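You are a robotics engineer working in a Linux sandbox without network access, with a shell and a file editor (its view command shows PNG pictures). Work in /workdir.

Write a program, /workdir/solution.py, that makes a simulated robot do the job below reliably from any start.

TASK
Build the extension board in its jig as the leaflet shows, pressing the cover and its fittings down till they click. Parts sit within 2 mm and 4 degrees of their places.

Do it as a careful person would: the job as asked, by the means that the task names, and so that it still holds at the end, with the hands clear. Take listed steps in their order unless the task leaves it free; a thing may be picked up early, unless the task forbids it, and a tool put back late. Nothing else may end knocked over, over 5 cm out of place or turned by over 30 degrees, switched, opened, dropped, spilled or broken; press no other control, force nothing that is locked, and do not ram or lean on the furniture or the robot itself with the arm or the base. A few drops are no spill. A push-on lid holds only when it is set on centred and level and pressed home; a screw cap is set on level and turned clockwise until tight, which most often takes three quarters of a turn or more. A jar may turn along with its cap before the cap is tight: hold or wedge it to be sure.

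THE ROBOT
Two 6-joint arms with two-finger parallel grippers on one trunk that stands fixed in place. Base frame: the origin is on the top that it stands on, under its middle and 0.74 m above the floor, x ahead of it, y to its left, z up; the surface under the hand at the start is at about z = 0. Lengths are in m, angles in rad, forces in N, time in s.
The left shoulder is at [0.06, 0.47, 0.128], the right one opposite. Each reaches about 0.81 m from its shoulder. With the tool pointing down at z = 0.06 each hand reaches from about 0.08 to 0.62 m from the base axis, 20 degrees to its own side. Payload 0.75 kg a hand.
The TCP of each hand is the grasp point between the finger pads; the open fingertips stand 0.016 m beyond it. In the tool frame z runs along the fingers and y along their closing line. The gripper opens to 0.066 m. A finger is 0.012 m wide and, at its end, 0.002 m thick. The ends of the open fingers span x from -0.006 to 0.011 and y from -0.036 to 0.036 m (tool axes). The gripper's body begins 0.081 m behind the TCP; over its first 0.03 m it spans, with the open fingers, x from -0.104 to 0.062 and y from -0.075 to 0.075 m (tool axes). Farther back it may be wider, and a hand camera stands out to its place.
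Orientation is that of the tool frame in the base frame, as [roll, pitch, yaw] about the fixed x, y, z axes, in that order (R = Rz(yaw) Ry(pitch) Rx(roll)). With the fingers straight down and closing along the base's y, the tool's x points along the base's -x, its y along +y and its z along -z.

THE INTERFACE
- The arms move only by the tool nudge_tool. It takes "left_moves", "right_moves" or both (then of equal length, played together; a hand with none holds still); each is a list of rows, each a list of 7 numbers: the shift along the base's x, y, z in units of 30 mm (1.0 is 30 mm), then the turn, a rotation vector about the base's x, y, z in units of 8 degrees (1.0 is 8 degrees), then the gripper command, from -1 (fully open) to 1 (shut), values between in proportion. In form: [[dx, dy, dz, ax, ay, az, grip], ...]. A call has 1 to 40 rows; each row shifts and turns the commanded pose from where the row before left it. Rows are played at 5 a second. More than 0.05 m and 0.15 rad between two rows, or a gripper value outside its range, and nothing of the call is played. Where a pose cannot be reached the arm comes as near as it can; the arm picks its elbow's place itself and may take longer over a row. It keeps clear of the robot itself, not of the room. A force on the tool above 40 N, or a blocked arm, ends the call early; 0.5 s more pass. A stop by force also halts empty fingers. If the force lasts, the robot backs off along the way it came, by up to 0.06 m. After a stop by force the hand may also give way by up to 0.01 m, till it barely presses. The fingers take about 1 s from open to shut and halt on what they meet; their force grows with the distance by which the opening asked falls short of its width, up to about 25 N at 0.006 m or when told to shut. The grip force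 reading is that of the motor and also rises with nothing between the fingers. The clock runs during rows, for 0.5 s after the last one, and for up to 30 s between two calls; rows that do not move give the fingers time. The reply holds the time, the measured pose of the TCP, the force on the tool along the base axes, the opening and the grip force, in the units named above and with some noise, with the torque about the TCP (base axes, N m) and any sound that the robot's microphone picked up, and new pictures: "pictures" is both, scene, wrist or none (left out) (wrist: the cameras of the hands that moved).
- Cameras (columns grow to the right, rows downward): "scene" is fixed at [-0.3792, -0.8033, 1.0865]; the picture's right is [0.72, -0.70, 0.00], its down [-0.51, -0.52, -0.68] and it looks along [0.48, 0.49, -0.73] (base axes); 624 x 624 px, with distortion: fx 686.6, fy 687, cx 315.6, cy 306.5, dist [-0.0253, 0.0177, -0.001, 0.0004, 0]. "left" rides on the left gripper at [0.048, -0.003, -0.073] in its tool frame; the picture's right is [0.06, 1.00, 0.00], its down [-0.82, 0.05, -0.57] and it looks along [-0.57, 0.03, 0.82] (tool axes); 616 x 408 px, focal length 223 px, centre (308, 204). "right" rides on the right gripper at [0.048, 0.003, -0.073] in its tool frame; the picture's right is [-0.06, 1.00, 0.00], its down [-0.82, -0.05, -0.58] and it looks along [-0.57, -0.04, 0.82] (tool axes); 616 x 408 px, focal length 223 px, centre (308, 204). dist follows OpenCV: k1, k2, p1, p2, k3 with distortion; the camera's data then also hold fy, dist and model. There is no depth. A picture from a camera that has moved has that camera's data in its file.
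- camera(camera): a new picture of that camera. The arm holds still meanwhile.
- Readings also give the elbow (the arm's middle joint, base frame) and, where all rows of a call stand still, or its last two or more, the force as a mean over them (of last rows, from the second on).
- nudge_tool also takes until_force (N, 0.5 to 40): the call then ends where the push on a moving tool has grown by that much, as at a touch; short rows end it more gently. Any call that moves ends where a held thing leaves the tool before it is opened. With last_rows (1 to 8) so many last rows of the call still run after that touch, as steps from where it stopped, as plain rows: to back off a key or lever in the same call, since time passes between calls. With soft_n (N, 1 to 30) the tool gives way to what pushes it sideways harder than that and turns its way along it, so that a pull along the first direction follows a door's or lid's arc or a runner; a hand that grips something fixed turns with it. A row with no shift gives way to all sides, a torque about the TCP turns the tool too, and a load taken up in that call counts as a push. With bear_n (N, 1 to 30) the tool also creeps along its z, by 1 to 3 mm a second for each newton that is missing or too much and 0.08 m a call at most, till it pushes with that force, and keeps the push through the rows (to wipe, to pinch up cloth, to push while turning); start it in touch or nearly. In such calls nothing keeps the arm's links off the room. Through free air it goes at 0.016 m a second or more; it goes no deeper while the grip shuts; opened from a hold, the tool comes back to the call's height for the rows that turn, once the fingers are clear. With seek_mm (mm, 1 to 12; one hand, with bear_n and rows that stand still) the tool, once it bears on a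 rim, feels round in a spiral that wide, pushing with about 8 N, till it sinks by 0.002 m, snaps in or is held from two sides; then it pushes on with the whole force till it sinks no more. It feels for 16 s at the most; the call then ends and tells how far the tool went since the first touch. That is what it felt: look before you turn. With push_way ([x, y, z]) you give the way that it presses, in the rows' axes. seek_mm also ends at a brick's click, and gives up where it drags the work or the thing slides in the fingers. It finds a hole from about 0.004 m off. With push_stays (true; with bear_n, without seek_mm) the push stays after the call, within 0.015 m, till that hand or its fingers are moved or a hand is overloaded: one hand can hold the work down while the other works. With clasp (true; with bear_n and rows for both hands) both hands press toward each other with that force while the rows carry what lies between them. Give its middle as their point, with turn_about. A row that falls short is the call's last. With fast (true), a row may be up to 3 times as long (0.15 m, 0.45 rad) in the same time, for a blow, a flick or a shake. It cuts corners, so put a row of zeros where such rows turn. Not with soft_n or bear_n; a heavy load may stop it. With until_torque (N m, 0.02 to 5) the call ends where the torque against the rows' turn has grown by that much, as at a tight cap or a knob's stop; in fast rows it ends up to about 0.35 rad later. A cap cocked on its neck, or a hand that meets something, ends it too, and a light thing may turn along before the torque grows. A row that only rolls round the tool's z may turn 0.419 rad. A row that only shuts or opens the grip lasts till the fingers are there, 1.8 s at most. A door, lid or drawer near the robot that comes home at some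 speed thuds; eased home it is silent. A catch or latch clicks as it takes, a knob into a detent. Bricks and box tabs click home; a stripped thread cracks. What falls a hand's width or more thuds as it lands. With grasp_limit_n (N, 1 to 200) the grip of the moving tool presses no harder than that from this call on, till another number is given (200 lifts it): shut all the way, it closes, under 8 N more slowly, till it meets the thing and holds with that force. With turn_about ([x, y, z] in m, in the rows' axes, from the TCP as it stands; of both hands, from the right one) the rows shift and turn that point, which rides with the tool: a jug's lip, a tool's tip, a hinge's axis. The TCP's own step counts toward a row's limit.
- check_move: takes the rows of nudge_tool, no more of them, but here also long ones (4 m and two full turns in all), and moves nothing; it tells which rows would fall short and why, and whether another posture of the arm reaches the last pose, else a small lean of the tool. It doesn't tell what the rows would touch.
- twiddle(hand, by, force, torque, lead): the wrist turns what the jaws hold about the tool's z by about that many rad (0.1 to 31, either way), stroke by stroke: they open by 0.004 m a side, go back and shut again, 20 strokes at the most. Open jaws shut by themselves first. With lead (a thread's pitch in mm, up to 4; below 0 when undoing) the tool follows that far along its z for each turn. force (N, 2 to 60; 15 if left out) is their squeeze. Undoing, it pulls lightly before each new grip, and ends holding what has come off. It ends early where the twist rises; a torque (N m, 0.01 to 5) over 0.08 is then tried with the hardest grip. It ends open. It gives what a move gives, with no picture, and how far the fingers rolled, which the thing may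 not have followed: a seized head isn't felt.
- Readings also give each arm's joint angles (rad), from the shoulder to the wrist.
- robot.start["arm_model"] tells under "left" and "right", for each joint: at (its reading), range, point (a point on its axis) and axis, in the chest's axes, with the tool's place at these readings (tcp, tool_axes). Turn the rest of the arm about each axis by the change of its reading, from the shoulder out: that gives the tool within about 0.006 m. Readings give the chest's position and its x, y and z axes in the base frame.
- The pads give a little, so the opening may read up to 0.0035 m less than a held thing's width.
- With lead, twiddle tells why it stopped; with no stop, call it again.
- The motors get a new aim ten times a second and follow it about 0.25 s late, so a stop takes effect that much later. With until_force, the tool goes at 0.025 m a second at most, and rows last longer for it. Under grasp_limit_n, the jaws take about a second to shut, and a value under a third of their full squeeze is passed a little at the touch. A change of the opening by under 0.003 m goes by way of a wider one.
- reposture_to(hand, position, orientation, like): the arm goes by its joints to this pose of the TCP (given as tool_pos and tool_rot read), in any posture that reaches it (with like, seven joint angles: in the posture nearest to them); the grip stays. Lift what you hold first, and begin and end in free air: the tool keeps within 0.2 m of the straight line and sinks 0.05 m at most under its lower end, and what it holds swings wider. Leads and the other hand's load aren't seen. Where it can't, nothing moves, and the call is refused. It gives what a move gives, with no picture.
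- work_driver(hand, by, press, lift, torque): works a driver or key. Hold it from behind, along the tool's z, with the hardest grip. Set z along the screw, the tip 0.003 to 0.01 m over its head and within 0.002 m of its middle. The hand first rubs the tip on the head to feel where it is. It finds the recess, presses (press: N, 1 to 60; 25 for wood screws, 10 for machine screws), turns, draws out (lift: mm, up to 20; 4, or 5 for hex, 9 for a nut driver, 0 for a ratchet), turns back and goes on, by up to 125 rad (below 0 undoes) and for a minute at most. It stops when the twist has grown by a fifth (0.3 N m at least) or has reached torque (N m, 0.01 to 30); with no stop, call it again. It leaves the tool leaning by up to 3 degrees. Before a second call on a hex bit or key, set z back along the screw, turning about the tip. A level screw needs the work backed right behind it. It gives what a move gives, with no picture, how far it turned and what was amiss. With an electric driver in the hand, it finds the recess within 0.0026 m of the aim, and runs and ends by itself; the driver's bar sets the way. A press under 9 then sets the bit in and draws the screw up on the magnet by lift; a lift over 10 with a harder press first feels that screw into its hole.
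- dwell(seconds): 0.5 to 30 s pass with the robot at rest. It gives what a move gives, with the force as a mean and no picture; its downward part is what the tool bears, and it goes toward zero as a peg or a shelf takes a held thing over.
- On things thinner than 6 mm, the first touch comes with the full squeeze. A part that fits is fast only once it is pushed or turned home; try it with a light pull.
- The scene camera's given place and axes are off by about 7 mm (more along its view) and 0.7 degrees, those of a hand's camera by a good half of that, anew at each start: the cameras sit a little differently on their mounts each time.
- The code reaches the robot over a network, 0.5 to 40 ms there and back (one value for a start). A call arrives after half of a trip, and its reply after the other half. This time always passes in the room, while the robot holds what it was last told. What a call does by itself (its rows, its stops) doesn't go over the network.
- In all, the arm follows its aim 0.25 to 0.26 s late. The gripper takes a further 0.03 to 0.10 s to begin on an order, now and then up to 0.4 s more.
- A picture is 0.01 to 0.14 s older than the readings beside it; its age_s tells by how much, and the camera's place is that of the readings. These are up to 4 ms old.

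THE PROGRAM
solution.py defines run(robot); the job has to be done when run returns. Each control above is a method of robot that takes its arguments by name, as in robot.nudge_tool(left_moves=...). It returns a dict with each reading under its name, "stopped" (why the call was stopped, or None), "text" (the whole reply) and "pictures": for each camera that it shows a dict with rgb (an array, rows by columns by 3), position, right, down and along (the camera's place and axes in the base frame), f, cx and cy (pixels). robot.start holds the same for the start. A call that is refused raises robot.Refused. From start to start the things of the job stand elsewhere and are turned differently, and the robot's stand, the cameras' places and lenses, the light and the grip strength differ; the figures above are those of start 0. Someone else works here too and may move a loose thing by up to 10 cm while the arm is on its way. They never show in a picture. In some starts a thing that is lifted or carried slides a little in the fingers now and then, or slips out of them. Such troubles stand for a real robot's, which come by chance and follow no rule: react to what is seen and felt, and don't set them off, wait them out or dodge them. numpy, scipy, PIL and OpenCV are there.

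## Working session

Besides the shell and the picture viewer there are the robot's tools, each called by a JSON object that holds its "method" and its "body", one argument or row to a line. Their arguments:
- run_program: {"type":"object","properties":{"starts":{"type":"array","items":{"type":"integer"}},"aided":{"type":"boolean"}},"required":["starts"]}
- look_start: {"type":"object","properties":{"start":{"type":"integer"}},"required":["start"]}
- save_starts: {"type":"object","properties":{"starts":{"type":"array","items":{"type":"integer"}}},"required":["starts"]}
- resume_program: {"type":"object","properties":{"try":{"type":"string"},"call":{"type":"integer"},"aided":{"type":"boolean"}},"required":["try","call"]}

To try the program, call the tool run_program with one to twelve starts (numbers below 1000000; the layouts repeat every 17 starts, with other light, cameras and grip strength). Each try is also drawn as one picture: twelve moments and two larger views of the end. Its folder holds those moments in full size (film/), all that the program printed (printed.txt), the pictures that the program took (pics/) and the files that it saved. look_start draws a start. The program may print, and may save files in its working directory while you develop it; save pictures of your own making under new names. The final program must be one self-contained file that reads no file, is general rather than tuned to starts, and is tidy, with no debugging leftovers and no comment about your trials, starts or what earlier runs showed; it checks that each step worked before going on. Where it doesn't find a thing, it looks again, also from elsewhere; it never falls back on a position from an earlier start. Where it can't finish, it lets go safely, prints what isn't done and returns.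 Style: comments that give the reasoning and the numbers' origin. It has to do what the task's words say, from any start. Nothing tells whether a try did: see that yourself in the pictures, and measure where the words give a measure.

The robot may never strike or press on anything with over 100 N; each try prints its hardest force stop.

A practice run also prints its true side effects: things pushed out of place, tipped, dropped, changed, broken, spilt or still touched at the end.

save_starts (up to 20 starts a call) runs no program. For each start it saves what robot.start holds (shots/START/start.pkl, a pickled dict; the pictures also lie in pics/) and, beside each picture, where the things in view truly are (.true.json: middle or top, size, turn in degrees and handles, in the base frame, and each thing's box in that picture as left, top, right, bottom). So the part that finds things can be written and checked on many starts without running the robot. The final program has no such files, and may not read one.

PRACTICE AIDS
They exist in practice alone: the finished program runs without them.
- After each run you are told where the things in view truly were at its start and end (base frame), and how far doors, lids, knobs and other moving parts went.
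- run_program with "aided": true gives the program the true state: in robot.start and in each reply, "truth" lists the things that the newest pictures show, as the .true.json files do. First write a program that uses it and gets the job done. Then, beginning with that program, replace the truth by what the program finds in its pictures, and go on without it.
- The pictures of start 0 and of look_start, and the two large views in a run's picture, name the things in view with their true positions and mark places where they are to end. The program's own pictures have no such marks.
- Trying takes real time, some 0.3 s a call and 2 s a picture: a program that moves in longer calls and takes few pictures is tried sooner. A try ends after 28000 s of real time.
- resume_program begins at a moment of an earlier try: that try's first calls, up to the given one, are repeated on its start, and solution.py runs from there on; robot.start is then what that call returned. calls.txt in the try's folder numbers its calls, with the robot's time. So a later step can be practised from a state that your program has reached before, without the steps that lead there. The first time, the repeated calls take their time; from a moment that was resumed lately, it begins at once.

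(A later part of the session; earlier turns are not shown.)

```bash
cd /workdir; sed -n 1,270p src/k_job.py
```

```text
from j_lookout import *
#<
# ---------------------------------------------------------------------------------------------
# The job
# ---------------------------------------------------------------------------------------------

CELLS = np.stack(np.meshgrid(np.arange(-10, 670, 25), np.arange(-725, 740, 25), [10.0]), -1).reshape(-1, 3)
WORKABLE = 40  # a transfer that costs more would come within a millimetre or so of something


class Job:
    def __init__(self, robot):
        self.arms, self.room = [Arm(robot, hand) for hand in ("left", "right")], Room()
        self.lookout, self.active = Lookout(self.arms, self.room), None
        self.unseen = np.ones(len(CELLS))  # how much each cell of the table is worth another look
        self.mishandled = 0                # parts taken but not seated since the last inspection
        self.latest = {}                   # each arm's last picture with nothing in its hand
        self.phase = 'start'  #dev

    # Getting about ---------------------------------------------------------------------------

    def travel(self, arm, goal, picture=False):
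        if self.active not in (None, arm):
            self.park(self.active)
        self.active = arm
        points, skip = hand_points(arm.gap if arm.held else max(arm.gap, arm.opening)), []
        if arm.held:
            thing, in_tool = arm.held
            # It may pivot between the pads on the way, and the end of a long part then hangs low.
            load, skip = carry(in_tool, load_points(thing.kind)) - FINGERTIP, [thing]
            points = np.vstack([points] + [load @ rot(Y * angle * DEG) + FINGERTIP for angle in (-16, 0, 16)])
        arm.follow(plan_way(arm, arm.within_reach(goal), self.room.obstacles(skip), points), picture)

    def park(self, arm):
        """Straight ahead of its own base, an arm is clear of the other one and of the leaflet."""
        self.travel(arm, pose((290, 480 * arm.side, 200), DOWN))
        self.active = None

    def rise(self, arm, height, picture=False):
        arm.move(arm.within_reach(raised(arm.tool, height)), picture=picture)

    # Looking ---------------------------------------------------------------------------------

    def coverage(self, camera, view):
        """How well each cell shows from there, with the gripper in the picture as in `view`."""
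        uv = view.project(carry(inv(camera), CELLS))
        shown = np.mean([view.shows(uv + step) for step in ((0, 25), (0, -25), (25, 0), (-25, 0))], 0)
        return shown ** 2 * command(camera, CELLS) ** 2

    def look(self, arm, target=None):
        view = self.latest[arm] = arm.view()
        self.lookout.observe(view, target)
        self.unseen *= 1 - 0.8 * self.coverage(view.camera, view)
        return view

    def explore(self):
        """Takes the picture that shows most of what has been seen least."""
        self.phase = 'explore'  #dev
        obstacles, options = self.room.obstacles(), []
        self.unseen *= self.room.holds(CELLS)
        # Till the leaflet is found, the hands stay farther back than they started.
        front = 600 if self.room.loose(LEAFLET) else 280
        for arm, waist, radius, yaw in itertools.product(
                self.arms, range(-90, 31, 15), (230, 330, 430), range(0, 360, 45)):
            place = arm.shoulder * [1, 1, 0] + rot(Z * waist * DEG * arm.side) @ [radius, 0, 230]
            T = pose(place, rot(Z * yaw * DEG) @ DOWN)
            if place[0] < front and place[1] * arm.side > 60 and arm.spare(T) > 0.1:
                worth = self.unseen @ self.coverage(T @ arm.mount, self.latest[arm])
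                options.append((worth * (1 if arm is self.active else 0.6), arm, T))
        for _, arm, T in sorted(options, key=lambda option: -option[0]):
            if obstacles.gaps(carry(T, hand_points(WIDEST))).min() > NEAR - 1:
                self.travel(arm, T, picture=True)
                self.look(arm)
                return

    def look_down(self, arm, place, height, yaw):
        """Brings the hand over a place, turned as nearly as can be by `yaw`, and returns its arm."""
        obstacles = self.room.obstacles()
        for turn in sorted(np.arange(-5, 7) * 30 * DEG, key=abs):
            T = pose(np.r_[place[:2], height], rot(Z * (yaw + turn)) @ DOWN) @ pose(-15 * X)
            T = arm.within_reach(T)
            if arm.spare(T) > 0.05 and obstacles.gaps(carry(T, hand_points(WIDEST))).min() > 12:
                self.travel(arm, T, picture=True)
                break
        return arm

    def look_across(self, T, kind, avoid=None):
        """Goes where the camera best shows the height of both ends of a part, and returns that arm.

        With `avoid`, the camera comes to stand at least 80 mm from that place.
        """
        half = (kind.mesh.high - kind.mesh.low) / 2
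        axis = np.eye(3)[half[:2].argmax()]
        ends = carry(T, (kind.mesh.high + kind.mesh.low) / 2 + np.outer([-1, 1], axis * half))
        along, obstacles, options = (ends[1] - ends[0]) / np.linalg.norm(ends[1] - ends[0]), self.room.obstacles(), []
        for arm, yaw, lean, distance in itertools.product(self.arms, range(0, 360, 15), (0, 12, 24, 36), (125, 150, 190, 240)):
            # The part is to show in the upper half of the picture, which the fingers leave free.
            turn = pose(turn=rot(Z * yaw * DEG) @ DOWN @ rot(-Y * lean * DEG))
            tool = pose(ends.mean(0) - carry(turn @ arm.mount, distance * np.array([0, -0.33, 0.94]))) @ turn
            camera, view = tool @ arm.mount, self.latest[arm]
            uv, higher, farther = (view.project(carry(inv(camera), ends + step)) for step in (0, Z, along))
            a, b = higher - uv, farther - uv
            worth = (np.abs(a[:, 0] * b[:, 1] - a[:, 1] * b[:, 0]) / np.linalg.norm(b, axis=1)).min()  # px for each mm
            if ((np.abs(uv - [308, 90]) < [270, 75]).all()
                    and (avoid is None or np.linalg.norm(camera[:3, 3] - avoid) > 80)):
                options.append((worth * (1 if arm is self.active else 0.6), arm, tool))
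        for _, arm, tool in sorted(options, key=lambda option: -option[0]):
            points = carry(tool, hand_points(WIDEST))
            if (arm.spare(tool) > 0.12 and arm.spare(raised(tool, 30)) > 0.05 and points[:, 2].min() > CRUISE - 5
                    and obstacles.gaps(points).min() > NEAR - 3):
                arm.opening = WIDEST
                self.travel(arm, tool, picture=True)
                return arm
        return self.look_down(self.active, T[:3, 3], 140, 0)

    def hunt(self, kind, T):
        """Looks closely for a missing part round a pose, from up to three sides."""
        # It may have been moved by up to 100 mm from there, or have fallen and bounced.
        distance = np.linalg.norm((CELLS - T[:3, 3])[:, :2], axis=1)
        self.unseen = np.maximum(self.unseen, 0.02 + 5 * np.exp(-0.5 * (distance / 80) ** 2))
        arm = min(self.arms, key=lambda arm: np.linalg.norm(arm.shoulder - T[:3, 3]) - 100 * (arm is self.active))
        for height, turn in ((110, QUARTER), (130, 0), (170, -QUARTER)):
            if self.lacking([kind]):
                self.phase = 'hunt'  #dev
                arm.opening = WIDEST
                self.look(self.look_down(arm, T[:3, 3], height + kind.radius / 2, yaw_of(T) + turn))

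    def find(self, kind):
        """The loose parts of a kind. A missing one is sought where it was, in its rack, then all over."""
        if kind in self.lookout.gone:
            self.hunt(kind, self.lookout.gone.pop(kind))
        for rack in self.room.loose(RACKS.get(kind)):
            self.hunt(kind, rack.T)
        for looks in range(25):
            things = sorted(self.room.loose(kind), key=lambda thing: -thing.merit)[:COUNTS[kind]]
            if things and (looks > 8 or not self.lacking([kind])):
                return things
            if looks == 2:
                self.lookout.fallen.add(kind)
            self.explore()
        raise Setback(f"the {kind.name} cannot be found")

    def lacking(self, kinds):
        return [kind for kind in kinds if sum(thing.kind is kind for thing in self.room.things) < COUNTS[kind]]

    def survey(self):
        for arm in self.arms:
            self.lookout.see_fingers(arm)
            self.look(arm)
            for opening in (40, 14):
                arm.grip(opening, picture=True)
                self.lookout.see_fingers(arm)
            self.latest[arm] = arm.view()
        for arm in self.arms:
            self.park(arm)
        for _ in range(20):
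            if not self.lacking([JIG, LEAFLET]):
                break
            self.explore()
        else:
            raise Setback("the jig or the leaflet cannot be found")
        jig = self.lookout.jig
        self.room.things = [thing for thing in self.room.things
                            if not thing.kind.grips or self.room.holds(thing.T[None, :3, 3])]
        for arm in self.arms:
            # Close views of the jig from two sides tie both arms to it.
            self.phase = 'jig'  #dev
            for aside, height, yaw in ((150, 190, 20), (130, 140, 70)):
                T = pose(jig.T[:3, 3] + [-20, aside * arm.side, height], rot(-Z * yaw * DEG * arm.side) @ DOWN)
                self.travel(arm, T, picture=True)
                self.look(arm)
        self.lookout.tied = True
        for _ in range(16):
            if not self.lacking([kind for kind, _ in STEPS]):
                break
            self.explore()

    # Picking up ------------------------------------------------------------------------------

    def plan(self, thing, place, kept=None):
        """A transfer to its place if that can be done; else to a free spot, upright if possible."""
        kind, obstacles, best = thing.kind, self.room.obstacles([thing]), Transfer(np.inf, *[None] * 4)
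        if thing.rest.upright and place is not None:
            turns = [flat(0, 0, 0, 2 * np.pi * k / kind.turns) for k in range(kind.turns)]
            best = plan_transfer(self.arms, thing, [self.lookout.board @ place @ turn for turn in turns], obstacles, kept)
        sides = [rest for rest in rests_of(kind) if abs(rest.T[2, 2]) < 0.5 and not thing.rest.upright]
        for rests in (rests_of(kind)[:1], sides):
            if best.cost > WORKABLE:
                spots = [T for rest in rests for T in self.room.free_spots(thing, rest)]
                other = plan_transfer(self.arms, thing, spots, obstacles, kept)
                best = other if other.cost < best.cost / 2 else best
        return best

    def on_board(self, thing):
        return self.room.height(thing.T[None, :3, 3], thing.kind)[0] > SHELL_TOP - 2

    def choose(self, kind, place):
        things = self.find(kind)

        def urgency(thing):
            """One that lies on the board is in the way of the others. Else the most awkward goes
            first, while there is most room round its place."""
            if self.on_board(thing):
                return 1000 - np.linalg.norm((thing.T - self.lookout.board @ place)[:3, 3])
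            cost = self.plan(thing, place).cost
            return cost if cost < WORKABLE else -min(cost, 1e9)

        return max(things, key=urgency) if len(things) > 1 else things[0]

    def approach(self, thing, place):
        """Looks at a thing from above, then from close by, planning anew after each picture."""
        kind, plan, view, sent, wary = thing.kind, None, None, None, True
        if thing.doubt is not None or kind is SWITCH:  # a tilt, also the rocker's, shows only from the side
            self.phase = 'side'  #dev
            self.look(self.look_across(thing.T, kind), thing)
        for _ in range(10):
            if thing not in self.room.things:
                raise Setback(f"the {kind.name} is not where it was")
            plan = self.plan(thing, place, plan)
            if plan.cost > (10 * WORKABLE if view else np.finfo(float).max):
                self.lookout.forget(thing)
                raise Setback(f"the {kind.name} cannot be taken where it lies")
            arm, T = plan.arm, thing.T @ plan.grasp.tool
            trace('plan', kind.name, arm.hand, plan.cost, plan.opening, thing.T[:3, 3], tw(inv(pose(turn=DOWN)) @ plan.grasp.tool), plan.target[:3, 3])  #dev
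            if (T @ arm.mount)[2, 2] > -0.5:  # the camera would look along the table
                T = pose(carry(T, FINGERTIP), rot(Z * yaw_of(T @ pose(turn=DOWN))) @ DOWN) @ pose(-FINGERTIP)
            obstacles, points = self.room.obstacles(), hand_points(plan.opening)
            close = max((arm.within_reach(raised(T, headroom(thing, T) + height)) for height in range(8, 80, 10)),
                        key=lambda station: min(obstacles.gaps(carry(station, points)).min(), 3))
            # The camera looks back past the fingers, so a long part shows whole only from ahead.
            high = arm.within_reach(raised(close, 42) if kind.radius < 100 else raised(close, 90) @ pose(60 * X))
            if arm.spare(high) < 0 or obstacles.gaps(carry(high, points)).min() < 8:
                high = arm.within_reach(raised(close, 42))
            is_high, is_close = (view and view.arm is arm and (apart(station, sent) < [18, 10 * DEG]).all()
                                 for station in (high, close))
            if is_close and (thing.confirmed[0] is view or not wary):
                return plan
            wary = wary and not is_close  # what the close picture does not confirm is looked at once more
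            self.phase = 'close' if is_high else 'hover'  #dev
            arm.opening, sent = plan.opening, close if is_high else high
            if is_high:
                arm.move(close, picture=True)
            else:
                self.travel(arm, high, picture=True)
            view = self.look(arm, thing)
            if not is_high and thing.confirmed[0] is not view and thing in self.room.things:
                self.lookout.forget(thing)
        raise Setback(f"the pictures disagree about the {kind.name}")

    def pick(self, thing, plan):
        kind, arm, grasp = thing.kind, plan.arm, plan.grasp
        goal = thing.T @ grasp.tool
        above = headroom(thing, goal)
        self.phase = 'descend'  #dev
        arm.opening = plan.opening
        if apart(arm.tool, goal)[1] > 12 * DEG:
            self.travel(arm, raised(goal, above + 25))
        arm.home_in(raised(goal, above + 4), 1, FINGERTIP)
        if arm.lower((arm.tool - goal)[2, 3], 8) > 3.5:
            raise Setback(f"the fingers do not get down beside the {kind.name}")
        arm.grip(0)
        trace('grasp', arm.gap, tw(inv(goal) @ arm.tool), truth_of(thing, arm.reply))  #dev
        if abs(arm.gap + 1 - grasp.width) > 2.5:  # the pads give by about 1 mm
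            self.lookout.fallen.add(kind)
            raise Setback(f"the {kind.name} is not between the fingers")
        # The pads centre the part and lay it flat between them; the rest of the miss remains.
        tips = pose(FINGERTIP)
        miss = to_twist(inv(arm.tool @ tips) @ goal @ tips) * [1, 0, 1, 0, 1, 0]
        arm.held, arm.width = (thing, tips @ from_twist(miss) @ inv(grasp.tool @ tips)), arm.gap
        arm.anchor, thing.sighting, thing.distance = inv(arm.mount) @ arm.held[1], None, np.inf
```

```bash
cd /workdir; sed -n 271,520p src/k_job.py
```

```text
        self.phase = 'lift'  #dev
        self.rise(arm, 35, picture=True)
        self.lookout.see_in_hand(arm)

    # Putting down ----------------------------------------------------------------------------

    def let_go(self, arm):
        self.phase = 'open'  #dev
        obstacles = self.room.obstacles(arm.held[:1] if arm.held else ())
        arm.opening, arm.held = arm.gap, None
        arm.grip(obstacles.opening(arm.tool, round(arm.gap + 1))[1])

    def set_down(self, arm, target=None):
        """Puts the held part on the table, at `target` or at a free spot, to be taken afresh."""
        self.phase = 'aside'  #dev
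        thing, in_tool = arm.held
        rests, obstacles = rests_of(thing.kind), self.room.obstacles([thing])
        if target is None:
            spots = self.room.free_spots(thing, thing.rest)
            costs = [strain(arm, T @ inv(in_tool)) + obstacles.crowding(carry(T @ inv(in_tool), hand_points(arm.gap + 8)))
                     + np.linalg.norm((T - thing.T)[:2, 3]) / 200 for T in spots]
            if min(costs, default=np.inf) == np.inf:
                raise Setback(f"there is no free spot for the {thing.kind.name}")
            target = spots[np.argmin(costs)]
        self.travel(arm, raised(target, 30) @ inv(in_tool), picture=True)
        self.lookout.see_in_hand(arm)
        goal = target @ inv(arm.held[1])
        arm.home_in(raised(goal, 7), 2.5)
        arm.lower((arm.tool - goal)[2, 3] + 0.5)
        self.let_go(arm)
        thing.rest = max(rests, key=lambda rest: rest.T[2, :3] @ target[2, :3])
        x, y, _, yaw = thing.rest.place(thing.T)
        thing.T, thing.doubt, thing.lead = flat(x, y, 0, yaw) @ thing.rest.T, None, 0
        thing.distance = 300
        self.lookout.fallen.add(thing.kind)
        self.rise(arm, headroom(thing, arm.tool) + 25)

    def insert(self, arm, place):
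        """Lowers the held part into its place, to just short of its catch if it has one."""
        thing, lookout = arm.held[0], self.lookout
        kind = thing.kind

        def over(height):
            return lookout.board @ raised(place, height) @ inv(arm.held[1])

        def offset():
            return (inv(lookout.board @ place) @ thing.T)[:3, 3]

        def inside():
            return latched(arm.heard) or offset()[2] < kind.proud and np.hypot(*offset()[:2]) < 4

        def take_aim(pushed=False):
            lookout.see_in_hand(arm, pushed)
            lookout.register(arm.view())

        self.phase = 'carry'  #dev
        self.travel(arm, over(kind.depth + 25), picture=True)
        take_aim()
        for attempt in range(3):
            self.phase = 'near'  #dev
            arm.move(over(kind.depth + 11), picture=True)
            take_aim(pushed=attempt > 0)
            self.phase = 'insert'  #dev
            arm.home_in(over(kind.depth + 3.5), 0.35, arm.held[1][:3, 3])
            trace('over', tw(inv(lookout.board @ place) @ thing.T))  #dev
            arm.lower(offset()[2] - 2.5 * kind.clicks)
            trace('in', tw(inv(lookout.board @ place) @ thing.T), arm.heard.split(), truth_of(thing, arm.reply))  #dev
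            if not inside():
                arm.seek()
                trace('in', tw(inv(lookout.board @ place) @ thing.T), arm.heard.split(), truth_of(thing, arm.reply))  #dev
            if inside():
                return
            trace('EV blocked', kind.name)  #dev
            self.rise(arm, 22)
        raise Setback(f"the {kind.name} does not go in")

    def press(self, arm, thing, turn):
        """Presses on a part with the shut fingers, ever harder, till it is heard to snap in."""
        self.phase = 'press'  #dev
        top = carry(thing.T, [-16 * (thing.kind is COVER), 0, thing.kind.top])  # a bar between two windows
        touch = pose(top, turn) @ pose(-FINGERTIP)
        if np.linalg.norm((touch - arm.tool)[:3, 3]) > 70 or arm is not self.active:
            self.travel(arm, raised(touch, 25))
        arm.grip(0)
        arm.home_in(raised(touch, 9), 1)
        arm.lower((arm.tool - touch)[2, 3] - 2)
        aim = arm.aim
        for force in (3, 7, 11, 16, 0, 7, 16, 22):
            arm.play([arm.pushed(aim, force)], 2)
            trace('press', force, carry(inv(thing.T) @ arm.tool, FINGERTIP) - [0, 0, thing.kind.top], arm.heard.split())  #dev
            if latched(arm.heard):
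                break
        arm.play([aim], 1)
        arm.move(arm.within_reach(raised(touch, 35)))

    def verify(self, arm, thing):
        """Whether a part lies in its place. If it has no click to prove that, it is seen from the side."""
        self.phase = 'verify'  #dev
        if thing.kind.clicks and self.lookout.in_place(arm.view(), thing):
            return True
        view = self.look_across(thing.T, thing.kind).view()
        return (self.lookout.in_place(view, thing)
                or self.lookout.in_place(self.look_across(thing.T, thing.kind, view.camera[:3, 3]).view(), thing))

    def seat(self, arm, thing, place):
        """Leaves a part in its place, checks that it lies there, and presses it home."""
        kind = thing.kind
        self.let_go(arm)
        thing.seat, thing.T, left = place, self.lookout.board @ place, arm.tool
        try:
            self.phase = 'verify'  #dev
            self.rise(arm, headroom(thing, left) + 15, picture=kind.clicks)
            if not latched(arm.heard) and not self.verify(arm, thing):
                raise Setback(f"the {kind.name} does not lie in its place")
            if kind.clicks and not latched(arm.heard):
                self.press(arm, thing, left[:3, :3])
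                if not latched(arm.heard):
                    raise Setback(f"the {kind.name} does not click")
        except Setback:
            self.lookout.unseat(thing)
            raise

    def inspect(self):
        """Strips and terminal block only lie in the shell, so a knock may have moved any of them."""
        for thing in self.room.built():
            if thing.kind is not SHELL and not self.verify(self.active, thing):
                self.lookout.unseat(thing)
                raise Setback(f"the {thing.kind.name} has come out of its place")
        self.mishandled = 0

    # The steps -------------------------------------------------------------------------------

    def pending(self):
        """The steps whose places are still empty."""
        return [(kind, place) for kind, place in STEPS if not any(
            thing.kind is kind and apart(thing.seat, place)[0] < 1 for thing in self.room.built())]

    def build_in(self):
        """Does the first step that is still to be done."""
        kind, place = self.pending()[0]
        self.kind = kind.name  #dev
        thing = self.choose(kind, place)
        uncovered = not any(other.kind is COVER for other in self.room.built())
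        if uncovered and (kind is COVER or self.mishandled) and not self.on_board(thing):
            self.inspect()
        # A cover that has failed to go on is put aside, to show what is under it.
        plan = self.approach(thing, None if kind is COVER and self.on_board(thing) else place)
        self.mishandled += 1
        self.pick(thing, plan)
        arm, seat = plan.arm, inv(self.lookout.board) @ plan.target
        if np.linalg.norm((seat - place)[:3, 3]) > 10:
            self.set_down(arm, plan.target)
            raise Setback(f"the {kind.name} had to be put down and taken another way")
        place, arm.heard = turned_like(kind, place, seat), ""
        try:
            self.insert(arm, place)
        except Setback:
            # One that slips out just over its place may have dropped into it.
            if arm.holds() or np.linalg.norm((thing.T - self.lookout.board @ place)[:2, 3]) > 5:
                raise
        self.seat(arm, thing, place)
        self.mishandled -= 1
        if not self.room.loose(kind) or COUNTS[kind] == 1:
            self.lookout.fallen.discard(kind)
        if sum(other.kind is kind for other in self.room.built()) == COUNTS[kind]:
            self.room.things = [other for other in self.room.things if other not in self.room.loose(kind)]

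    def recover(self):
        """Empties the hand, gets it clear and looks at what has become of the part."""
        self.phase = 'recover'  #dev
        arm = self.active
        if arm is None:
            return
        if arm.holds():
            self.rise(arm, 25)
            return self.set_down(arm)
        thing = arm.held and arm.held[0]
        if arm.opening == 0:
            self.let_go(arm)
        self.rise(arm, max(75 - arm.tool[2, 3], 15))
        if thing:
            self.lookout.forget(thing)
            self.lookout.fallen.add(thing.kind)
        else:
            self.look(arm)

    def attempt(self, step, tries):
        """Tries a step, recovering from each setback. Returns the last one if it never succeeds."""
        trouble = None
        for arm in self.arms:
            arm.mishaps.clear()
        tries = min(tries, 6)  #dev
        for _ in range(tries):
            trace('==', self.kind, self.arms[0].reply['time'])  #dev
            try:
                if trouble:
                    self.recover()
                return step()
            except (Setback, self.arms[0].robot.Refused) as setback:
                trace('EV setback', self.kind, self.phase, setback)  #dev
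                trouble = setback
                if self.active:
                    self.active.mishaps.append(self.active.tool)
        return trouble

    def stand_clear(self):
        if self.active and self.active.held:
            self.recover()
        if self.active:
            self.park(self.active)

    def run(self):
        trouble = self.attempt(self.survey, 3)
        for _ in range(len(STEPS) + 6):  # a few may have to be done again
            if self.pending() and not trouble:
                self.kind = self.pending()[0][0].name  #dev
                trouble = self.attempt(self.build_in, 14)
        self.kind = 'end'  #dev
        self.attempt(self.stand_clear, 3)
        if self.pending():
            print(f"Stopped because {trouble or 'parts keep coming out'}.",
                  "Not built in:", ", ".join(kind.name for kind, _ in self.pending()))


def headroom(thing, tool):
    """How far the fingertips have to rise from a tool pose to be over a thing's top."""
    top = carry(thing.T, thing.kind.mesh.corners)[:, 2].max()
    return top - carry(tool, FINGERTIP)[2] + 5 * np.sin(tilt_of(tool))


def latched(heard):
    """A catch snaps as it takes, and pops if it lets go again."""
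    return heard.rfind("snap") > heard.rfind("pop")


def run(robot):
    return devrun(robot, Job)  #dev
    Job(robot).run()
from dev import devrun  #dev
```

```bash
cd /workdir; ls runs | tail -14; cat lg.py | head -20; python lg.py 029_start50 195 400 | cut -c1-220 | grep -v "^[0-9]* \(home\|reg\|board\|fit\|reject\)" | head -120
```

```text
028_start39
028_start41
029_start42
029_start43
029_start44
029_start45
029_start46
029_start47
029_start48
029_start49
029_start50
029_start51
029_start52
029_start53
"""lg.py RUN from to [name]: readings per call"""
import sys; from rv import *
L=dev.load(sys.argv[1]); nm=sys.argv[4] if len(sys.argv)>4 else None
for i in range(int(sys.argv[2]),int(sys.argv[3])+1):
    n,k,r,note=L[i]; h='left' if 'left_moves' in k else 'right'; rows=np.array(k[h+'_moves'])
    P=np.array(r[h+'_tool_pos'])*1000
    ts=[(t['centre'],t['yaw'],t['tilt']) for t in r.get('truth') or () if nm and nm in t['name']]
    ts=ts and min(ts,key=lambda t:np.linalg.norm(1000*np.array(t[0])-P))
    print(i,note[1],len(rows),(rows[:,:3].sum(0)*30).round(1),P.round(1),r[h+'_contact_force'],round(r[h+'_finger_gap']*1000,1),r.get('heard') or '',ts or '')
195 insert 8 [0.3 0.2 2.1] [295.6  55.2  70.9] [3.4, 9.5, 1.2] 38.9  
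196 insert 8 [0.1 0.2 2. ] [296.   55.4  69.8] [6.6, 15.6, 1.4] 38.9  
197 insert 8 [-0.   0.1  2.5] [295.5  54.5  71.7] [2.6, 5.7, -1.0] 38.9  
198 insert 8 [0.2 0.5 1.7] [296.9  56.9  79.8] [3.2, 6.6, 0.1] 38.9  
199 insert 8 [-0.4 -0.4 -1.6] [296.5  55.1  72.3] [6.8, 15.8, 0.5] 38.9  
200 insert 8 [-0.2  0.3  1.5] [296.9  57.5  79.3] [5.0, 10.5, 2.0] 38.9  
201 insert 6 [-0. -0. -6.] [295.8  56.   71.2] [6.2, 15.7, 3.0] 38.9  
202 insert 6 [ 0.  -0.  -7.5] [296.3  56.6  70. ] [4.5, 8.8, 4.0] 38.9  
203 insert 3 [ 0.  -0.  -1.8] [296.5  56.4  69.5] [4.5, 9.6, 4.4] 38.9  
204 insert 2 [0. 0. 0.] [295.8  55.8  64.4] [1.6, -5.2, 5.3] 38.9  
205 open 3 [0. 0. 0.] [291.2  59.4  64.8] [-0.5, -6.1, 2.7] 55.9  
206 verify 5 [-3.2  7.7 41.9] [282.4  67.9  92.7] [0.0, -1.2, -1.6] 55.9  
207 verify 22 [ 26.1 -20.8 -14.9] [304.1  50.3  92.9] [-0.3, 2.1, 2.9] 65.9  
208 verify 10 [ 19.8 -10.2  25.3] [322.7  37.3 110.2] [-10.5, -11.9, -1.3] 65.9  
209 recover 3 [-2.3 -2.2 28.2] [322.1  36.7 123.2] [-0.8, -0.1, -3.7] 65.9  
210 recover 1 [0. 0. 0.] [322.2  36.8 123.6] [0.0, -0.6, -3.5] 65.9  
211 side 10 [-20.9  -4.3 -19. ] [305.5  30.6 112.5] [6.7, 8.2, -2.0] 65.9  
212 hover 27 [ -20.6 -509.6   71.5] [ 285.1 -474.8  201.2] [5.8, 1.3, 2.1] 65.9  
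213 hover 24 [  14.6 -426.8  -62.6] [303.6  64.9 130.4] [-5.4, 8.5, -2.5] 62.4  
214 close 7 [ -2.1   3.  -45.5] [302.9  66.1  90.5] [0.9, -1.3, 3.4] 62.4  
215 descend 8 [ 3.1  1.8 -5. ] [301.1  65.2  83.7] [0.3, -2.5, 1.9] 62.4  
216 descend 8 [ 0.8 -0.2  1.2] [303.3  64.4  86.8] [0.3, -1.7, 2.8] 62.4  
217 descend 8 [-0.6  0.3 -0.8] [302.2  65.   85. ] [-1.9, 1.8, 1.1] 62.4  
218 descend 7 [ 0.  0. -8.] [302.6  65.7  78.1] [0.9, -1.6, 2.6] 62.4  
219 descend 6 [-0.  -0.  -6.9] [303.   65.2  70.7] [0.7, -1.0, 3.0] 62.4  
220 descend 3 [ 0.  -0.  -2.3] [302.8  65.8  68.7] [0.9, -1.1, 2.5] 62.4  
221 descend 6 [0. 0. 0.] [302.5  66.1  67.2] [0.7, -3.2, 3.0] 45.1  
222 lift 6 [ 2.6 -2.3 49.6] [303.1  65.4 103.6] [-0.2, -0.4, -3.4] 45.1  
223 carry 5 [ -4.   -6.6 -14.7] [302.8  60.2  99.3] [-4.5, 10.0, -2.0] 45.1  
224 near 4 [ -1.5   3.4 -18.5] [303.5  61.1  85.5] [0.8, -1.4, 2.7] 45.1  
225 insert 8 [ 2.6  1.8 -7.7] [302.2  61.   77.2] [-0.7, -0.6, 2.4] 45.1  
226 insert 8 [0.2 0.1 0.1] [302.7  61.1  77.3] [0.8, -3.5, 2.5] 45.1  
227 insert 6 [ 0. -0. -6.] [302.5  61.8  71.8] [0.3, 0.5, 2.9] 45.1  
228 insert 5 [-0.   0.  -5.5] [302.9  61.3  67.4] [-1.3, 0.8, 4.4] 45.1  
229 insert 3 [ 0.  -0.  -2.2] [303.   61.2  67.2] [2.2, -4.9, 9.7] 45.1  
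230 insert 3 [ 0. -0. -2.] [303.   61.   67.1] [0.5, -4.6, 13.3] 45.1  
231 open 3 [0. 0. 0.] [302.6  60.5  64.4] [0.3, -2.6, 7.9] 61.6  
232 verify 5 [ 2.  -4.3 40.8] [303.   60.3  86.5] [0.1, -0.5, -3.5] 62.1  
233 press 6 [0. 0. 0.] [304.4  59.3  89.3] [2.5, -6.4, -1.5] 0.0  
234 press 8 [ -1.4   2.1 -22.2] [302.2  58.6  81.8] [0.6, -2.0, 3.1] 0.0  
235 press 8 [ 0.8  0.1 -1.1] [303.2  59.2  79.5] [0.4, -2.2, 2.5] 0.0  
236 press 6 [-0.  0. -6.] [304.5  58.1  75.6] [0.2, -2.3, 6.3] 0.0  
237 press 3 [ 0.  -0.  -2.6] [304.8  57.8  75.1] [2.4, -5.0, 10.2] 0.0  
238 press 3 [ 0.   0.  -1.8] [304.9  57.7  75.1] [1.2, -5.2, 12.2] 0.0  
239 press 3 [-0.5  0.8 -3.6] [304.9  57.7  75. ] [1.1, -4.1, 15.8] 0.0  
240 press 3 [-0.8  1.1 -4.8] [304.9  57.8  74.9] [1.1, -2.5, 17.7] 0.0  
241 press 3 [-0.8  1.2 -4.7] [304.9  57.8  74.8] [-0.1, -1.8, 20.2] 0.0  
242 press 3 [-1.   1.5 -5.9] [305.   57.8  74.7] [-2.6, 4.0, 23.6] 0.0  
243 press 3 [ 3.2 -4.6 19. ] [304.9  57.7  75.1] [-1.9, 1.2, 9.5] 0.0  
244 press 3 [-1.3  1.9 -8.3] [304.9  57.8  74.9] [-2.0, 1.8, 15.0] 0.0  
245 press 3 [ -1.8   2.7 -10.6] [304.9  57.9  74.7] [-2.9, 4.2, 22.7] 0.0  
246 press 3 [-1.3  1.9 -7. ] [305.   57.9  74.6] [0.5, -3.7, 30.4] 0.0  
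247 press 2 [ 4.4 -6.5 26. ] [304.8  57.8  75.1] [0.2, -1.3, 8.6] 0.0  
248 press 5 [ 1.6 -3.2 52.8] [306.5  57.9 105.8] [-1.2, 0.5, -4.1] 0.0  
249 open 3 [0. 0. 0.] [307.2  57.5 108.3] [3.5, -6.7, -1.1] 17.0  
250 open 3 [ 2.5 -0.3 17.4] [307.2  57.9 122.8] [0.0, -0.5, -4.5] 17.0  
251 open 1 [0. 0. 0.] [307.3  57.8 123.1] [-0.4, -0.9, -4.8] 17.0  
252 side 11 [-11.8  25.2 -34.8] [295.7  82.2  96.1] [3.8, -6.6, -1.9] 65.9  
253 hover 35 [  6.  -16.7  27.3] [305.5  67.7 127. ] [-3.1, 5.6, -0.8] 62.1  
254 close 7 [ -1.6   1.7 -46.3] [304.4  68.4  86.1] [0.4, -1.2, 2.6] 62.1  
255 descend 8 [ 3.   1.8 -4.6] [303.6  67.7  82.1] [0.4, -1.1, 2.4] 62.1  
256 descend 7 [-0.  0. -8.] [303.6  68.   73.7] [0.3, -0.9, 2.9] 62.1  
257 descend 6 [ 0.  -0.  -6.5] [303.6  68.5  67.4] [0.9, -1.4, 2.6] 62.1  
258 descend 6 [0. 0. 0.] [303.7  68.7  66.4] [1.4, -3.5, 5.1] 45.1  
259 lift 6 [ 1.8 -2.3 49.7] [304.5  68.8 100.1] [-0.4, 0.0, -4.1] 45.1  
260 carry 3 [ -3.2  -2.6 -12.1] [303.1  67.5 100.8] [-3.1, 5.4, 0.2] 45.1  
261 near 4 [ -2.6   3.6 -19.1] [303.9  69.1  85.1] [1.4, -1.4, 3.5] 45.1  
262 insert 8 [ 2.5  1.2 -6.8] [301.4  68.4  78.4] [0.0, -1.4, 2.7] 45.1  
263 insert 8 [ 0.9 -0.3  0.2] [303.   67.4  80.2] [-0.4, -1.7, 3.8] 45.1  
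264 insert 8 [-0.2  0.3 -0.8] [304.9  66.9  79. ] [0.3, -1.3, 3.0] 45.1  
265 insert 8 [-0.9  0.4 -0.1] [301.8  66.9  76.1] [1.6, -2.3, 2.2] 45.1  
266 insert 8 [0.3 0.5 1. ] [302.7  68.4  75.9] [-0.1, -2.2, 1.9] 45.1  
267 insert 8 [-0.  -0.2  1.1] [301.8  68.9  74.4] [2.2, -5.4, 1.3] 45.1  
268 insert 8 [ 0.3 -0.3  1.7] [302.3  68.   76.1] [1.4, -3.7, 2.1] 45.1  
269 insert 6 [ 0.  0. -6.] [302.3  68.2  73. ] [1.0, -2.6, 1.9] 45.1  
270 insert 4 [ 0.  -0.  -3.1] [302.1  68.7  70.7] [1.9, -4.5, 1.6] 45.1  
271 insert 3 [ 0.  -0.  -2.3] [302.2  68.7  69. ] [0.7, -3.0, 2.3] 45.1  
272 insert 3 [ 0.   0.  -1.7] [302.2  68.7  68.6] [0.5, -3.9, 1.7] 45.1  
273 open 3 [0. 0. 0.] [303.5  69.7  68.5] [-0.5, 1.5, 1.7] 62.1  
274 verify 4 [ 3.  -2.  38.8] [302.9  71.   91.8] [-0.8, -0.4, -4.7] 62.1  
275 press 6 [0. 0. 0.] [303.8  70.8  94.2] [0.3, -2.4, -3.0] 0.0  
276 press 8 [ -2.4   2.2 -24.5] [304.7  68.   82.8] [-0.1, -1.8, 3.1] 0.0  
277 press 8 [-1.2  0.4 -2. ] [303.6  69.3  81.1] [0.0, -2.1, 2.7] 0.0  
278 press 6 [ 0. -0. -6.] [304.3  69.2  76.4] [0.1, -1.0, 5.0] 0.0  
279 press 4 [ 0.   0.  -3.6] [304.5  69.   75.9] [2.9, -5.9, 10.2] 0.0  
280 press 3 [ 0.   0.  -1.6] [304.6  69.   75.9] [-0.8, -0.7, 9.8] 0.0  
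281 press 3 [-0.6  0.9 -3.5] [304.6  69.1  75.9] [-2.2, 2.6, 11.6] 0.0  
282 press 3 [-0.9  1.3 -4.7] [304.6  68.7  75.8] [-2.5, 3.1, 16.8] 0.0  
283 press 3 [-0.9  1.3 -4.7] [304.7  68.7  75.7] [1.2, -3.0, 22.2] 0.0  
284 press 3 [-1.1  1.7 -5.8] [304.7  68.7  75.6] [-0.3, 0.8, 25.9] 0.0  
285 press 3 [ 3.5 -5.3 18.6] [304.5  68.8  76. ] [-0.6, -0.7, 10.0] 0.0  
286 press 3 [-1.5  2.2 -8.2] [304.6  68.7  75.8] [0.8, -1.6, 17.2] 0.0  
287 press 3 [ -2.    3.  -10.4] [304.7  68.8  75.6] [2.7, -4.5, 26.2] 0.0  
288 press 3 [-1.4  2.2 -6.9] [304.7  68.8  75.5] [-0.7, 0.7, 29.3] 0.0  
289 press 2 [ 4.9 -7.4 25.5] [304.6  68.7  75.8] [-2.1, 1.7, 12.6] 0.0  
290 press 5 [ 1.3 -3.5 52.2] [303.6  69.4 107.9] [-0.6, 0.6, -3.4] 0.0  
291 open 3 [0. 0. 0.] [303.9  69.5 108.8] [-1.6, 1.0, -3.9] 17.0  
292 open 3 [ 0.4  1.4 17.2] [303.8  69.8 123.5] [-0.6, 0.6, -4.8] 17.0  
293 open 1 [0. 0. 0.] [303.9  69.7 123.8] [-0.6, -0.4, -3.6] 17.0  
294 side 36 [ -9.5  12.9 -43.6] [295.6  79.4  96. ] [0.9, -1.6, 3.5] 65.9  
295 hover 19 [  0.9 -19.5  35.6] [299.4  66.4 126.7] [-3.9, 6.9, -1.0] 55.9  
296 close 7 [ -2.1   2.7 -46.4] [298.2  66.5  85.2] [0.6, -0.8, 2.4] 55.9  
297 descend 8 [ 2.8  1.8 -4.5] [297.   64.1  79.8] [-0.1, -2.1, 2.6] 55.9  
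298 descend 8 [0.5 1.2 0.5] [296.5  66.1  78.9] [0.1, -4.2, 2.3] 55.9  
299 descend 8 [ 0.7 -0.1  0.9] [298.2  66.8  78.6] [1.4, -4.6, 2.7] 55.9  
300 descend 7 [-0.  0. -8.] [298.7  66.1  73.8] [-0.3, -1.5, 2.5] 55.9  
301 descend 5 [ 0.  -0.  -4.8] [298.6  66.7  68.9] [1.3, -2.5, 2.5] 55.9  
302 descend 3 [-0.   0.  -2.2] [298.7  66.3  67.2] [-0.3, 0.0, 2.1] 55.9  
303 descend 6 [0. 0. 0.] [298.2  66.   66.1] [-0.7, 0.5, 2.8] 38.9  
304 lift 6 [ 2.4 -3.7 51.7] [298.7  66.8 103.6] [-0.4, -0.5, -4.4] 38.9  
305 carry 3 [ -3.7  -2.9 -13.1] [298.8  65.3 100.6] [-3.4, 8.3, -1.4] 38.9  
306 near 4 [ -2.5   3.1 -19.3] [298.2  64.7  88. ] [0.5, -1.2, 3.6] 38.9  
307 insert 8 [ 2.8  1.8 -8.4] [297.2  64.6  78. ] [-0.1, 0.0, 2.2] 38.9  
308 insert 8 [ 0.2  0.2 -0.2] [297.9  64.3  77.8] [-0.2, -1.2, 3.0] 38.9  
309 insert 8 [-0.2  0.3 -0.1] [297.3  63.4  77.4] [0.1, -1.2, 1.9] 38.9  
310 insert 8 [0.1 0.6 0.1] [298.4  66.   75.8] [-0.2, -1.8, 2.1] 38.9  
311 insert 8 [-0.4 -0.5  0.8] [297.3  64.3  76.4] [0.1, -2.5, 3.1] 38.9  
312 insert 6 [ 0. -0. -6.] [297.3  64.1  72.6] [0.1, -0.9, 3.0] 38.9  
313 insert 4 [-0.   0.  -3.8] [298.   64.9  67.6] [-0.4, 0.0, 3.3] 38.9  
314 insert 3 [ 0.  -0.  -2.1] [298.3  64.7  67.5] [0.2, 0.1, 5.0] 38.9  
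```

```bash
cd /workdir; awk '$1>=170 && $1<=395' runs/029_start50/trace.txt | grep -v "^[0-9]* \(home\|reg\|board\|fit\|reject\|press\)" | cut -c1-240 | head -90; cat w2.py
```

```text
170 seat cover 0.48 0.47 957 [0.0 0.4 0.8] [0.0 -0.0 0.1 -0.1 -0.0 0.0] [-0.0 -0.4 0.1 -1.2 0.0 0.0]
170 truth [-2.7 1.0 0.0 -0.0 0.0 0.2]
178 == socket 445.90
178 plan socket right 1.85 56 [557.7 -195.2 0.0] [0.0 -7.1 -26.4 -9.4 9.4 89.6] [302.7 64.0 39.9]
180 plan socket right 0.85 56 [557.5 -195.2 0.0] [0.0 -7.1 -26.4 -9.4 9.4 89.6] [303.2 64.1 39.0]
181 plan socket right 0.85 56 [557.4 -195.5 0.0] [0.0 -7.1 -26.4 -9.4 9.4 89.6] [303.2 64.1 39.0]
187 grasp 38.90 [0.3 -0.8 2.0 -0.0 -0.2 0.3] [-4.4 0.5 0.6 -0.7 0.0 0.0]
188 hand 0.73 0.73 198 [0.5 0.2 -0.3 0.0 0.0 0.2] [0.6 0.2 -0.5 0.1 0.3 0.3] 38.90
188 truth [-4.4 -0.1 -0.2 -0.2 0.0 0.1]
190 hand 0.70 0.71 200 [0.5 0.3 -0.2 -0.0 0.2 0.0] [0.6 0.3 -0.4 0.0 0.5 -0.0] 38.90
190 truth [-3.4 1.8 -0.2 0.0 0.0 0.2]
191 hand 0.73 0.73 200 [0.5 0.2 -0.2 0.0 0.1 0.0] [0.6 0.3 -0.3 -0.0 0.5 0.0] 38.90
191 truth [-3.5 1.3 -0.3 -0.1 0.0 0.1]
200 over [-1.9 1.0 17.9 0.1 0.6 0.2]
203 in [-0.9 0.6 8.2 0.4 0.6 0.2] () [-3.4 1.2 0.2 -0.3 1.0 0.7]
204 EV seek None (-0.00 0.00 -0.00)
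204 in [-0.3 0.1 3.3 1.0 0.6 -0.8] () [-2.8 1.9 0.2 -0.3 2.0 1.1]
206 EV adrift [-15.7 -3.5 28.6 -9.8 -4.1 -3.0]
206 seat socket 0.51 0.70 166 [3.5 0.6 11.0] [-1.9 0.3 3.3 -0.0 -0.7 0.3] [1.4 -0.5 6.0 -2.3 -13.0 -0.2]
206 truth [-3.5 2.9 5.6 -0.1 13.0 0.1]
207 seat socket 0.16 0.27 205 [1.8 0.9 5.0] [-0.9 -0.3 2.4 -0.0 -0.2 -0.1] [-0.7 -0.8 3.2 -2.5 -2.6 -0.6]
207 truth [-3.5 3.3 5.8 -0.1 13.0 0.2]
208 seat socket 0.11 0.43 179 [4.5 0.9 10.9] [-1.0 0.7 1.8 -0.1 -0.1 -0.0] [0.2 -0.7 6.1 -3.0 -11.7 -0.9]
208 truth [-3.5 3.3 5.8 -0.1 13.0 0.2]
208 EV setback socket verify the socket does not lie in its place
208 == socket 451.70
211 plan socket left 0.87 62 [302.2 62.4 44.5] [-5.6 0.0 -26.5 0.0 6.0 0.0] [302.7 62.7 38.6]
213 plan socket left -0.23 62 [302.0 62.8 46.0] [-5.6 0.0 -26.5 0.0 6.0 0.0] [303.0 62.8 38.9]
214 plan socket left -0.20 62 [302.1 62.6 45.1] [-5.6 0.0 -26.5 0.0 6.0 0.0] [302.7 62.9 39.1]
221 grasp 45.10 [1.2 0.5 1.3 -0.0 -0.1 -0.2] [-2.6 1.5 -0.4 0.2 13.0 12.1]
222 hand 0.72 0.73 230 [-0.2 -0.0 0.4 -0.1 -0.3 0.0] [-0.3 -0.0 0.6 -0.1 -0.7 0.0] 45.10
222 truth [-3.4 1.3 -0.4 -0.1 13.0 12.6]
223 hand 0.78 0.79 231 [-0.1 -0.1 0.5 -0.0 -0.4 0.1] [-0.2 -0.0 0.6 -0.1 -0.9 0.1] 45.10
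223 truth [-2.8 1.4 -0.1 -0.4 1.0 0.4]
224 hand 0.76 0.77 231 [-0.1 -0.1 0.5 -0.0 -0.4 0.0] [-0.2 -0.1 0.6 -0.1 -0.9 0.0] 45.10
224 truth [-2.6 1.5 -0.3 -0.3 0.0 0.1]
226 over [0.0 0.2 14.4 -0.0 -0.1 0.0]
230 in [0.3 0.6 4.2 0.1 -0.3 -0.0] () [-3.1 0.8 0.1 -0.1 1.0 0.4]
232 seat socket 0.70 0.76 229 [0.9 0.5 5.4] [-0.3 -0.1 3.4 -0.7 -1.1 0.2] [0.1 -0.5 3.5 -2.4 -2.9 0.0]
232 truth [-3.4 1.6 3.1 -0.2 4.0 0.4]
248 EV setback socket press the socket does not click
248 == socket 624.30
252 plan socket left 1.07 62 [303.1 62.4 42.9] [2.4 0.0 -27.4 -9.4 -0.0 -179.8] [303.6 62.7 39.3]
253 plan socket left 0.06 62 [303.5 61.7 43.3] [2.4 0.0 -27.4 -9.4 -0.0 -179.8] [304.0 62.3 39.2]
254 plan socket left 0.21 62 [303.5 62.0 42.8] [2.4 0.0 -27.4 -9.4 -0.0 -179.8] [304.1 62.4 39.3]
258 grasp 45.10 [-0.7 0.7 1.1 0.0 -0.3 0.2] [-4.0 1.6 -0.2 0.0 4.0 3.7]
259 hand 0.64 0.65 272 [0.2 -0.1 0.4 0.1 -0.1 -0.6] [0.1 -0.1 0.6 0.1 -0.3 -0.6] 45.10
259 truth [-2.9 1.4 -0.6 -0.1 4.0 3.6]
260 hand 0.62 0.63 271 [0.1 -0.1 0.5 0.0 -0.0 -0.3] [-0.0 -0.2 0.6 0.1 -0.1 -0.3] 45.10
260 truth [-3.3 1.8 -0.6 0.3 1.0 0.4]
261 hand 0.60 0.60 272 [0.0 -0.2 0.5 0.1 0.1 -0.2] [-0.1 -0.2 0.6 0.1 0.0 -0.3] 45.10
261 truth [-3.2 2.1 -0.8 -0.2 0.0 0.2]
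268 over [0.0 -0.4 11.9 -0.1 -0.0 -0.1]
272 in [-0.5 -0.4 4.4 0.2 -0.4 -0.1] () [-3.6 1.7 -0.3 -0.1 1.0 0.6]
274 seat socket 0.69 0.75 230 [2.6 0.9 6.4] [1.4 -0.2 3.7 -0.9 -0.5 -0.6] [2.4 -0.8 4.5 -2.9 -2.6 -0.3]
274 truth [-3.1 -0.3 4.3 -0.3 4.0 0.2]
290 EV setback socket press the socket does not click
290 == socket 711.10
294 plan socket left 1.21 56 [302.3 62.3 42.6] [0.0 -5.6 -26.5 -4.7 4.7 89.9] [303.0 62.9 39.2]
295 plan socket left 0.02 56 [302.4 62.4 43.1] [0.0 -5.6 -26.5 -4.7 4.7 89.9] [302.7 63.0 39.1]
296 plan socket left 0.36 56 [303.0 62.5 42.8] [0.0 -5.6 -26.5 -4.7 4.7 89.9] [303.0 63.1 39.3]
303 grasp 38.90 [0.5 -0.2 0.8 -0.0 -0.0 0.2] [-3.3 2.0 -0.3 -0.2 5.0 3.8]
304 hand 0.64 0.65 223 [-0.3 -0.1 0.5 0.0 0.0 0.0] [-0.3 -0.1 0.7 0.1 0.3 0.1] 38.90
304 truth [-3.4 1.9 -0.3 0.3 4.0 3.7]
305 hand 0.69 0.69 223 [-0.3 -0.1 0.5 0.0 -0.0 -0.0] [-0.3 -0.1 0.6 0.0 -0.1 -0.1] 38.90
305 truth [-3.8 1.3 0.1 -0.4 1.0 0.4]
306 hand 0.68 0.68 222 [-0.2 -0.1 0.5 -0.0 -0.0 -0.2] [-0.3 -0.1 0.6 -0.0 -0.2 -0.2] 38.90
306 truth [-3.3 1.9 -0.3 -0.8 1.0 0.3]
311 over [0.6 -0.2 13.2 -0.0 0.0 -0.2]
315 in [0.6 1.1 4.1 0.1 -0.3 -0.3] () [-3.7 1.4 -0.6 0.1 1.0 0.4]
317 seat socket 0.75 0.80 218 [0.7 0.8 5.8] [0.0 0.2 3.7 -1.1 -0.8 -0.1] [0.7 -0.2 3.8 -2.7 -3.0 0.1]
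317 truth [-3.6 1.2 3.4 -0.1 4.0 0.0]
331 EV setback socket press the socket does not click
331 == socket 799.20
335 plan socket left 1.23 56 [302.9 61.8 42.7] [-0.0 2.4 -27.4 -4.7 -4.7 -89.9] [303.4 62.4 39.2]
336 plan socket left 0.10 56 [302.1 61.8 43.6] [-0.0 2.4 -27.4 -4.7 -4.7 -89.9] [303.1 62.4 39.3]
337 plan socket left 0.29 56 [302.1 62.1 42.7] [-0.0 2.4 -27.4 -4.7 -4.7 -89.9] [303.0 62.6 39.1]
343 grasp 38.90 [-0.6 1.0 1.4 0.3 0.2 0.0] [-2.6 2.5 -0.1 -0.0 4.0 4.2]
344 hand 0.53 0.55 256 [-0.5 0.1 0.3 -0.1 0.1 0.0] [-0.7 0.1 0.7 -0.1 -0.2 0.0] 38.90
344 truth [-3.1 1.2 0.4 0.3 4.0 4.5]
345 hand 0.54 0.53 256 [-0.5 0.1 0.3 -0.0 0.3 0.0] [-0.6 0.0 0.4 -0.1 0.2 -0.1] 38.90
345 truth [-3.3 1.1 -0.6 -0.4 1.0 0.4]
346 hand 0.54 0.54 258 [-0.4 0.0 0.3 -0.1 0.1 -0.1] [-0.5 0.0 0.4 -0.1 -0.0 -0.1] 38.90
346 truth [-3.2 1.5 -0.4 -0.5 1.0 0.5]
348 over [-0.4 -0.1 13.5 -0.3 0.0 0.1]
352 in [0.2 0.4 4.7 -0.1 -0.4 -0.1] () [-2.5 1.8 0.2 0.0 1.0 0.5]
354 seat socket 0.59 0.67 227 [0.7 1.1 6.0] [-0.2 -0.2 3.3 -1.3 -0.4 0.0] [0.6 -1.0 3.6 -3.6 -3.1 0.1]
354 truth [-3.0 1.2 3.3 0.0 4.0 0.1]
365 == socket 873.10
365 plan socket right 0.64 62 [611.3 -401.5 0.0] [4.0 0.0 -26.5 -0.0 -0.0 -180.0] [303.0 16.8 39.3]
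"""w2.py RUN x0 y0 x1 y1 scale cols calls...: raw crops, and with believed poses"""
import sys; from rv import *
NAMES={k.name:k for k in SOUGHT}
run=sys.argv[1]; roi=[int(a) for a in sys.argv[2:6]]; sc=float(sys.argv[6]); cols=int(sys.argv[7]); calls=[int(a) for a in sys.argv[8:] if a.isdigit()]
L=dev.load(run); ims=[]
for v in views(run):
    if v.i in calls:
        note=L[min(v.i+1,len(L)-1)][3]
        items=[(NAMES[n].mesh,inv(v.camera)@T) for n,T,s in note[2] if n!='leaflet']
        im=overlay(v,[],sc,roi); cv2.putText(im,str(v.i),(3,18),0,.6,(0,255,255),2); ims.append(im)
        if 'model' in sys.argv:
            r=cv2.resize(np.clip(255*(render(v,items)/255)**.8,0,255).astype(np.uint8),None,fx=sc,fy=sc,interpolation=cv2.INTER_CUBIC); x0,y0,x1,y1=[int(a*sc) for a in roi]; ims.append(r[y0:y1,x0:x1])
        if 'edges' in sys.argv: ims.append(overlay(v,items,sc,roi))
tile(ims,cols,'v/a.png')
```

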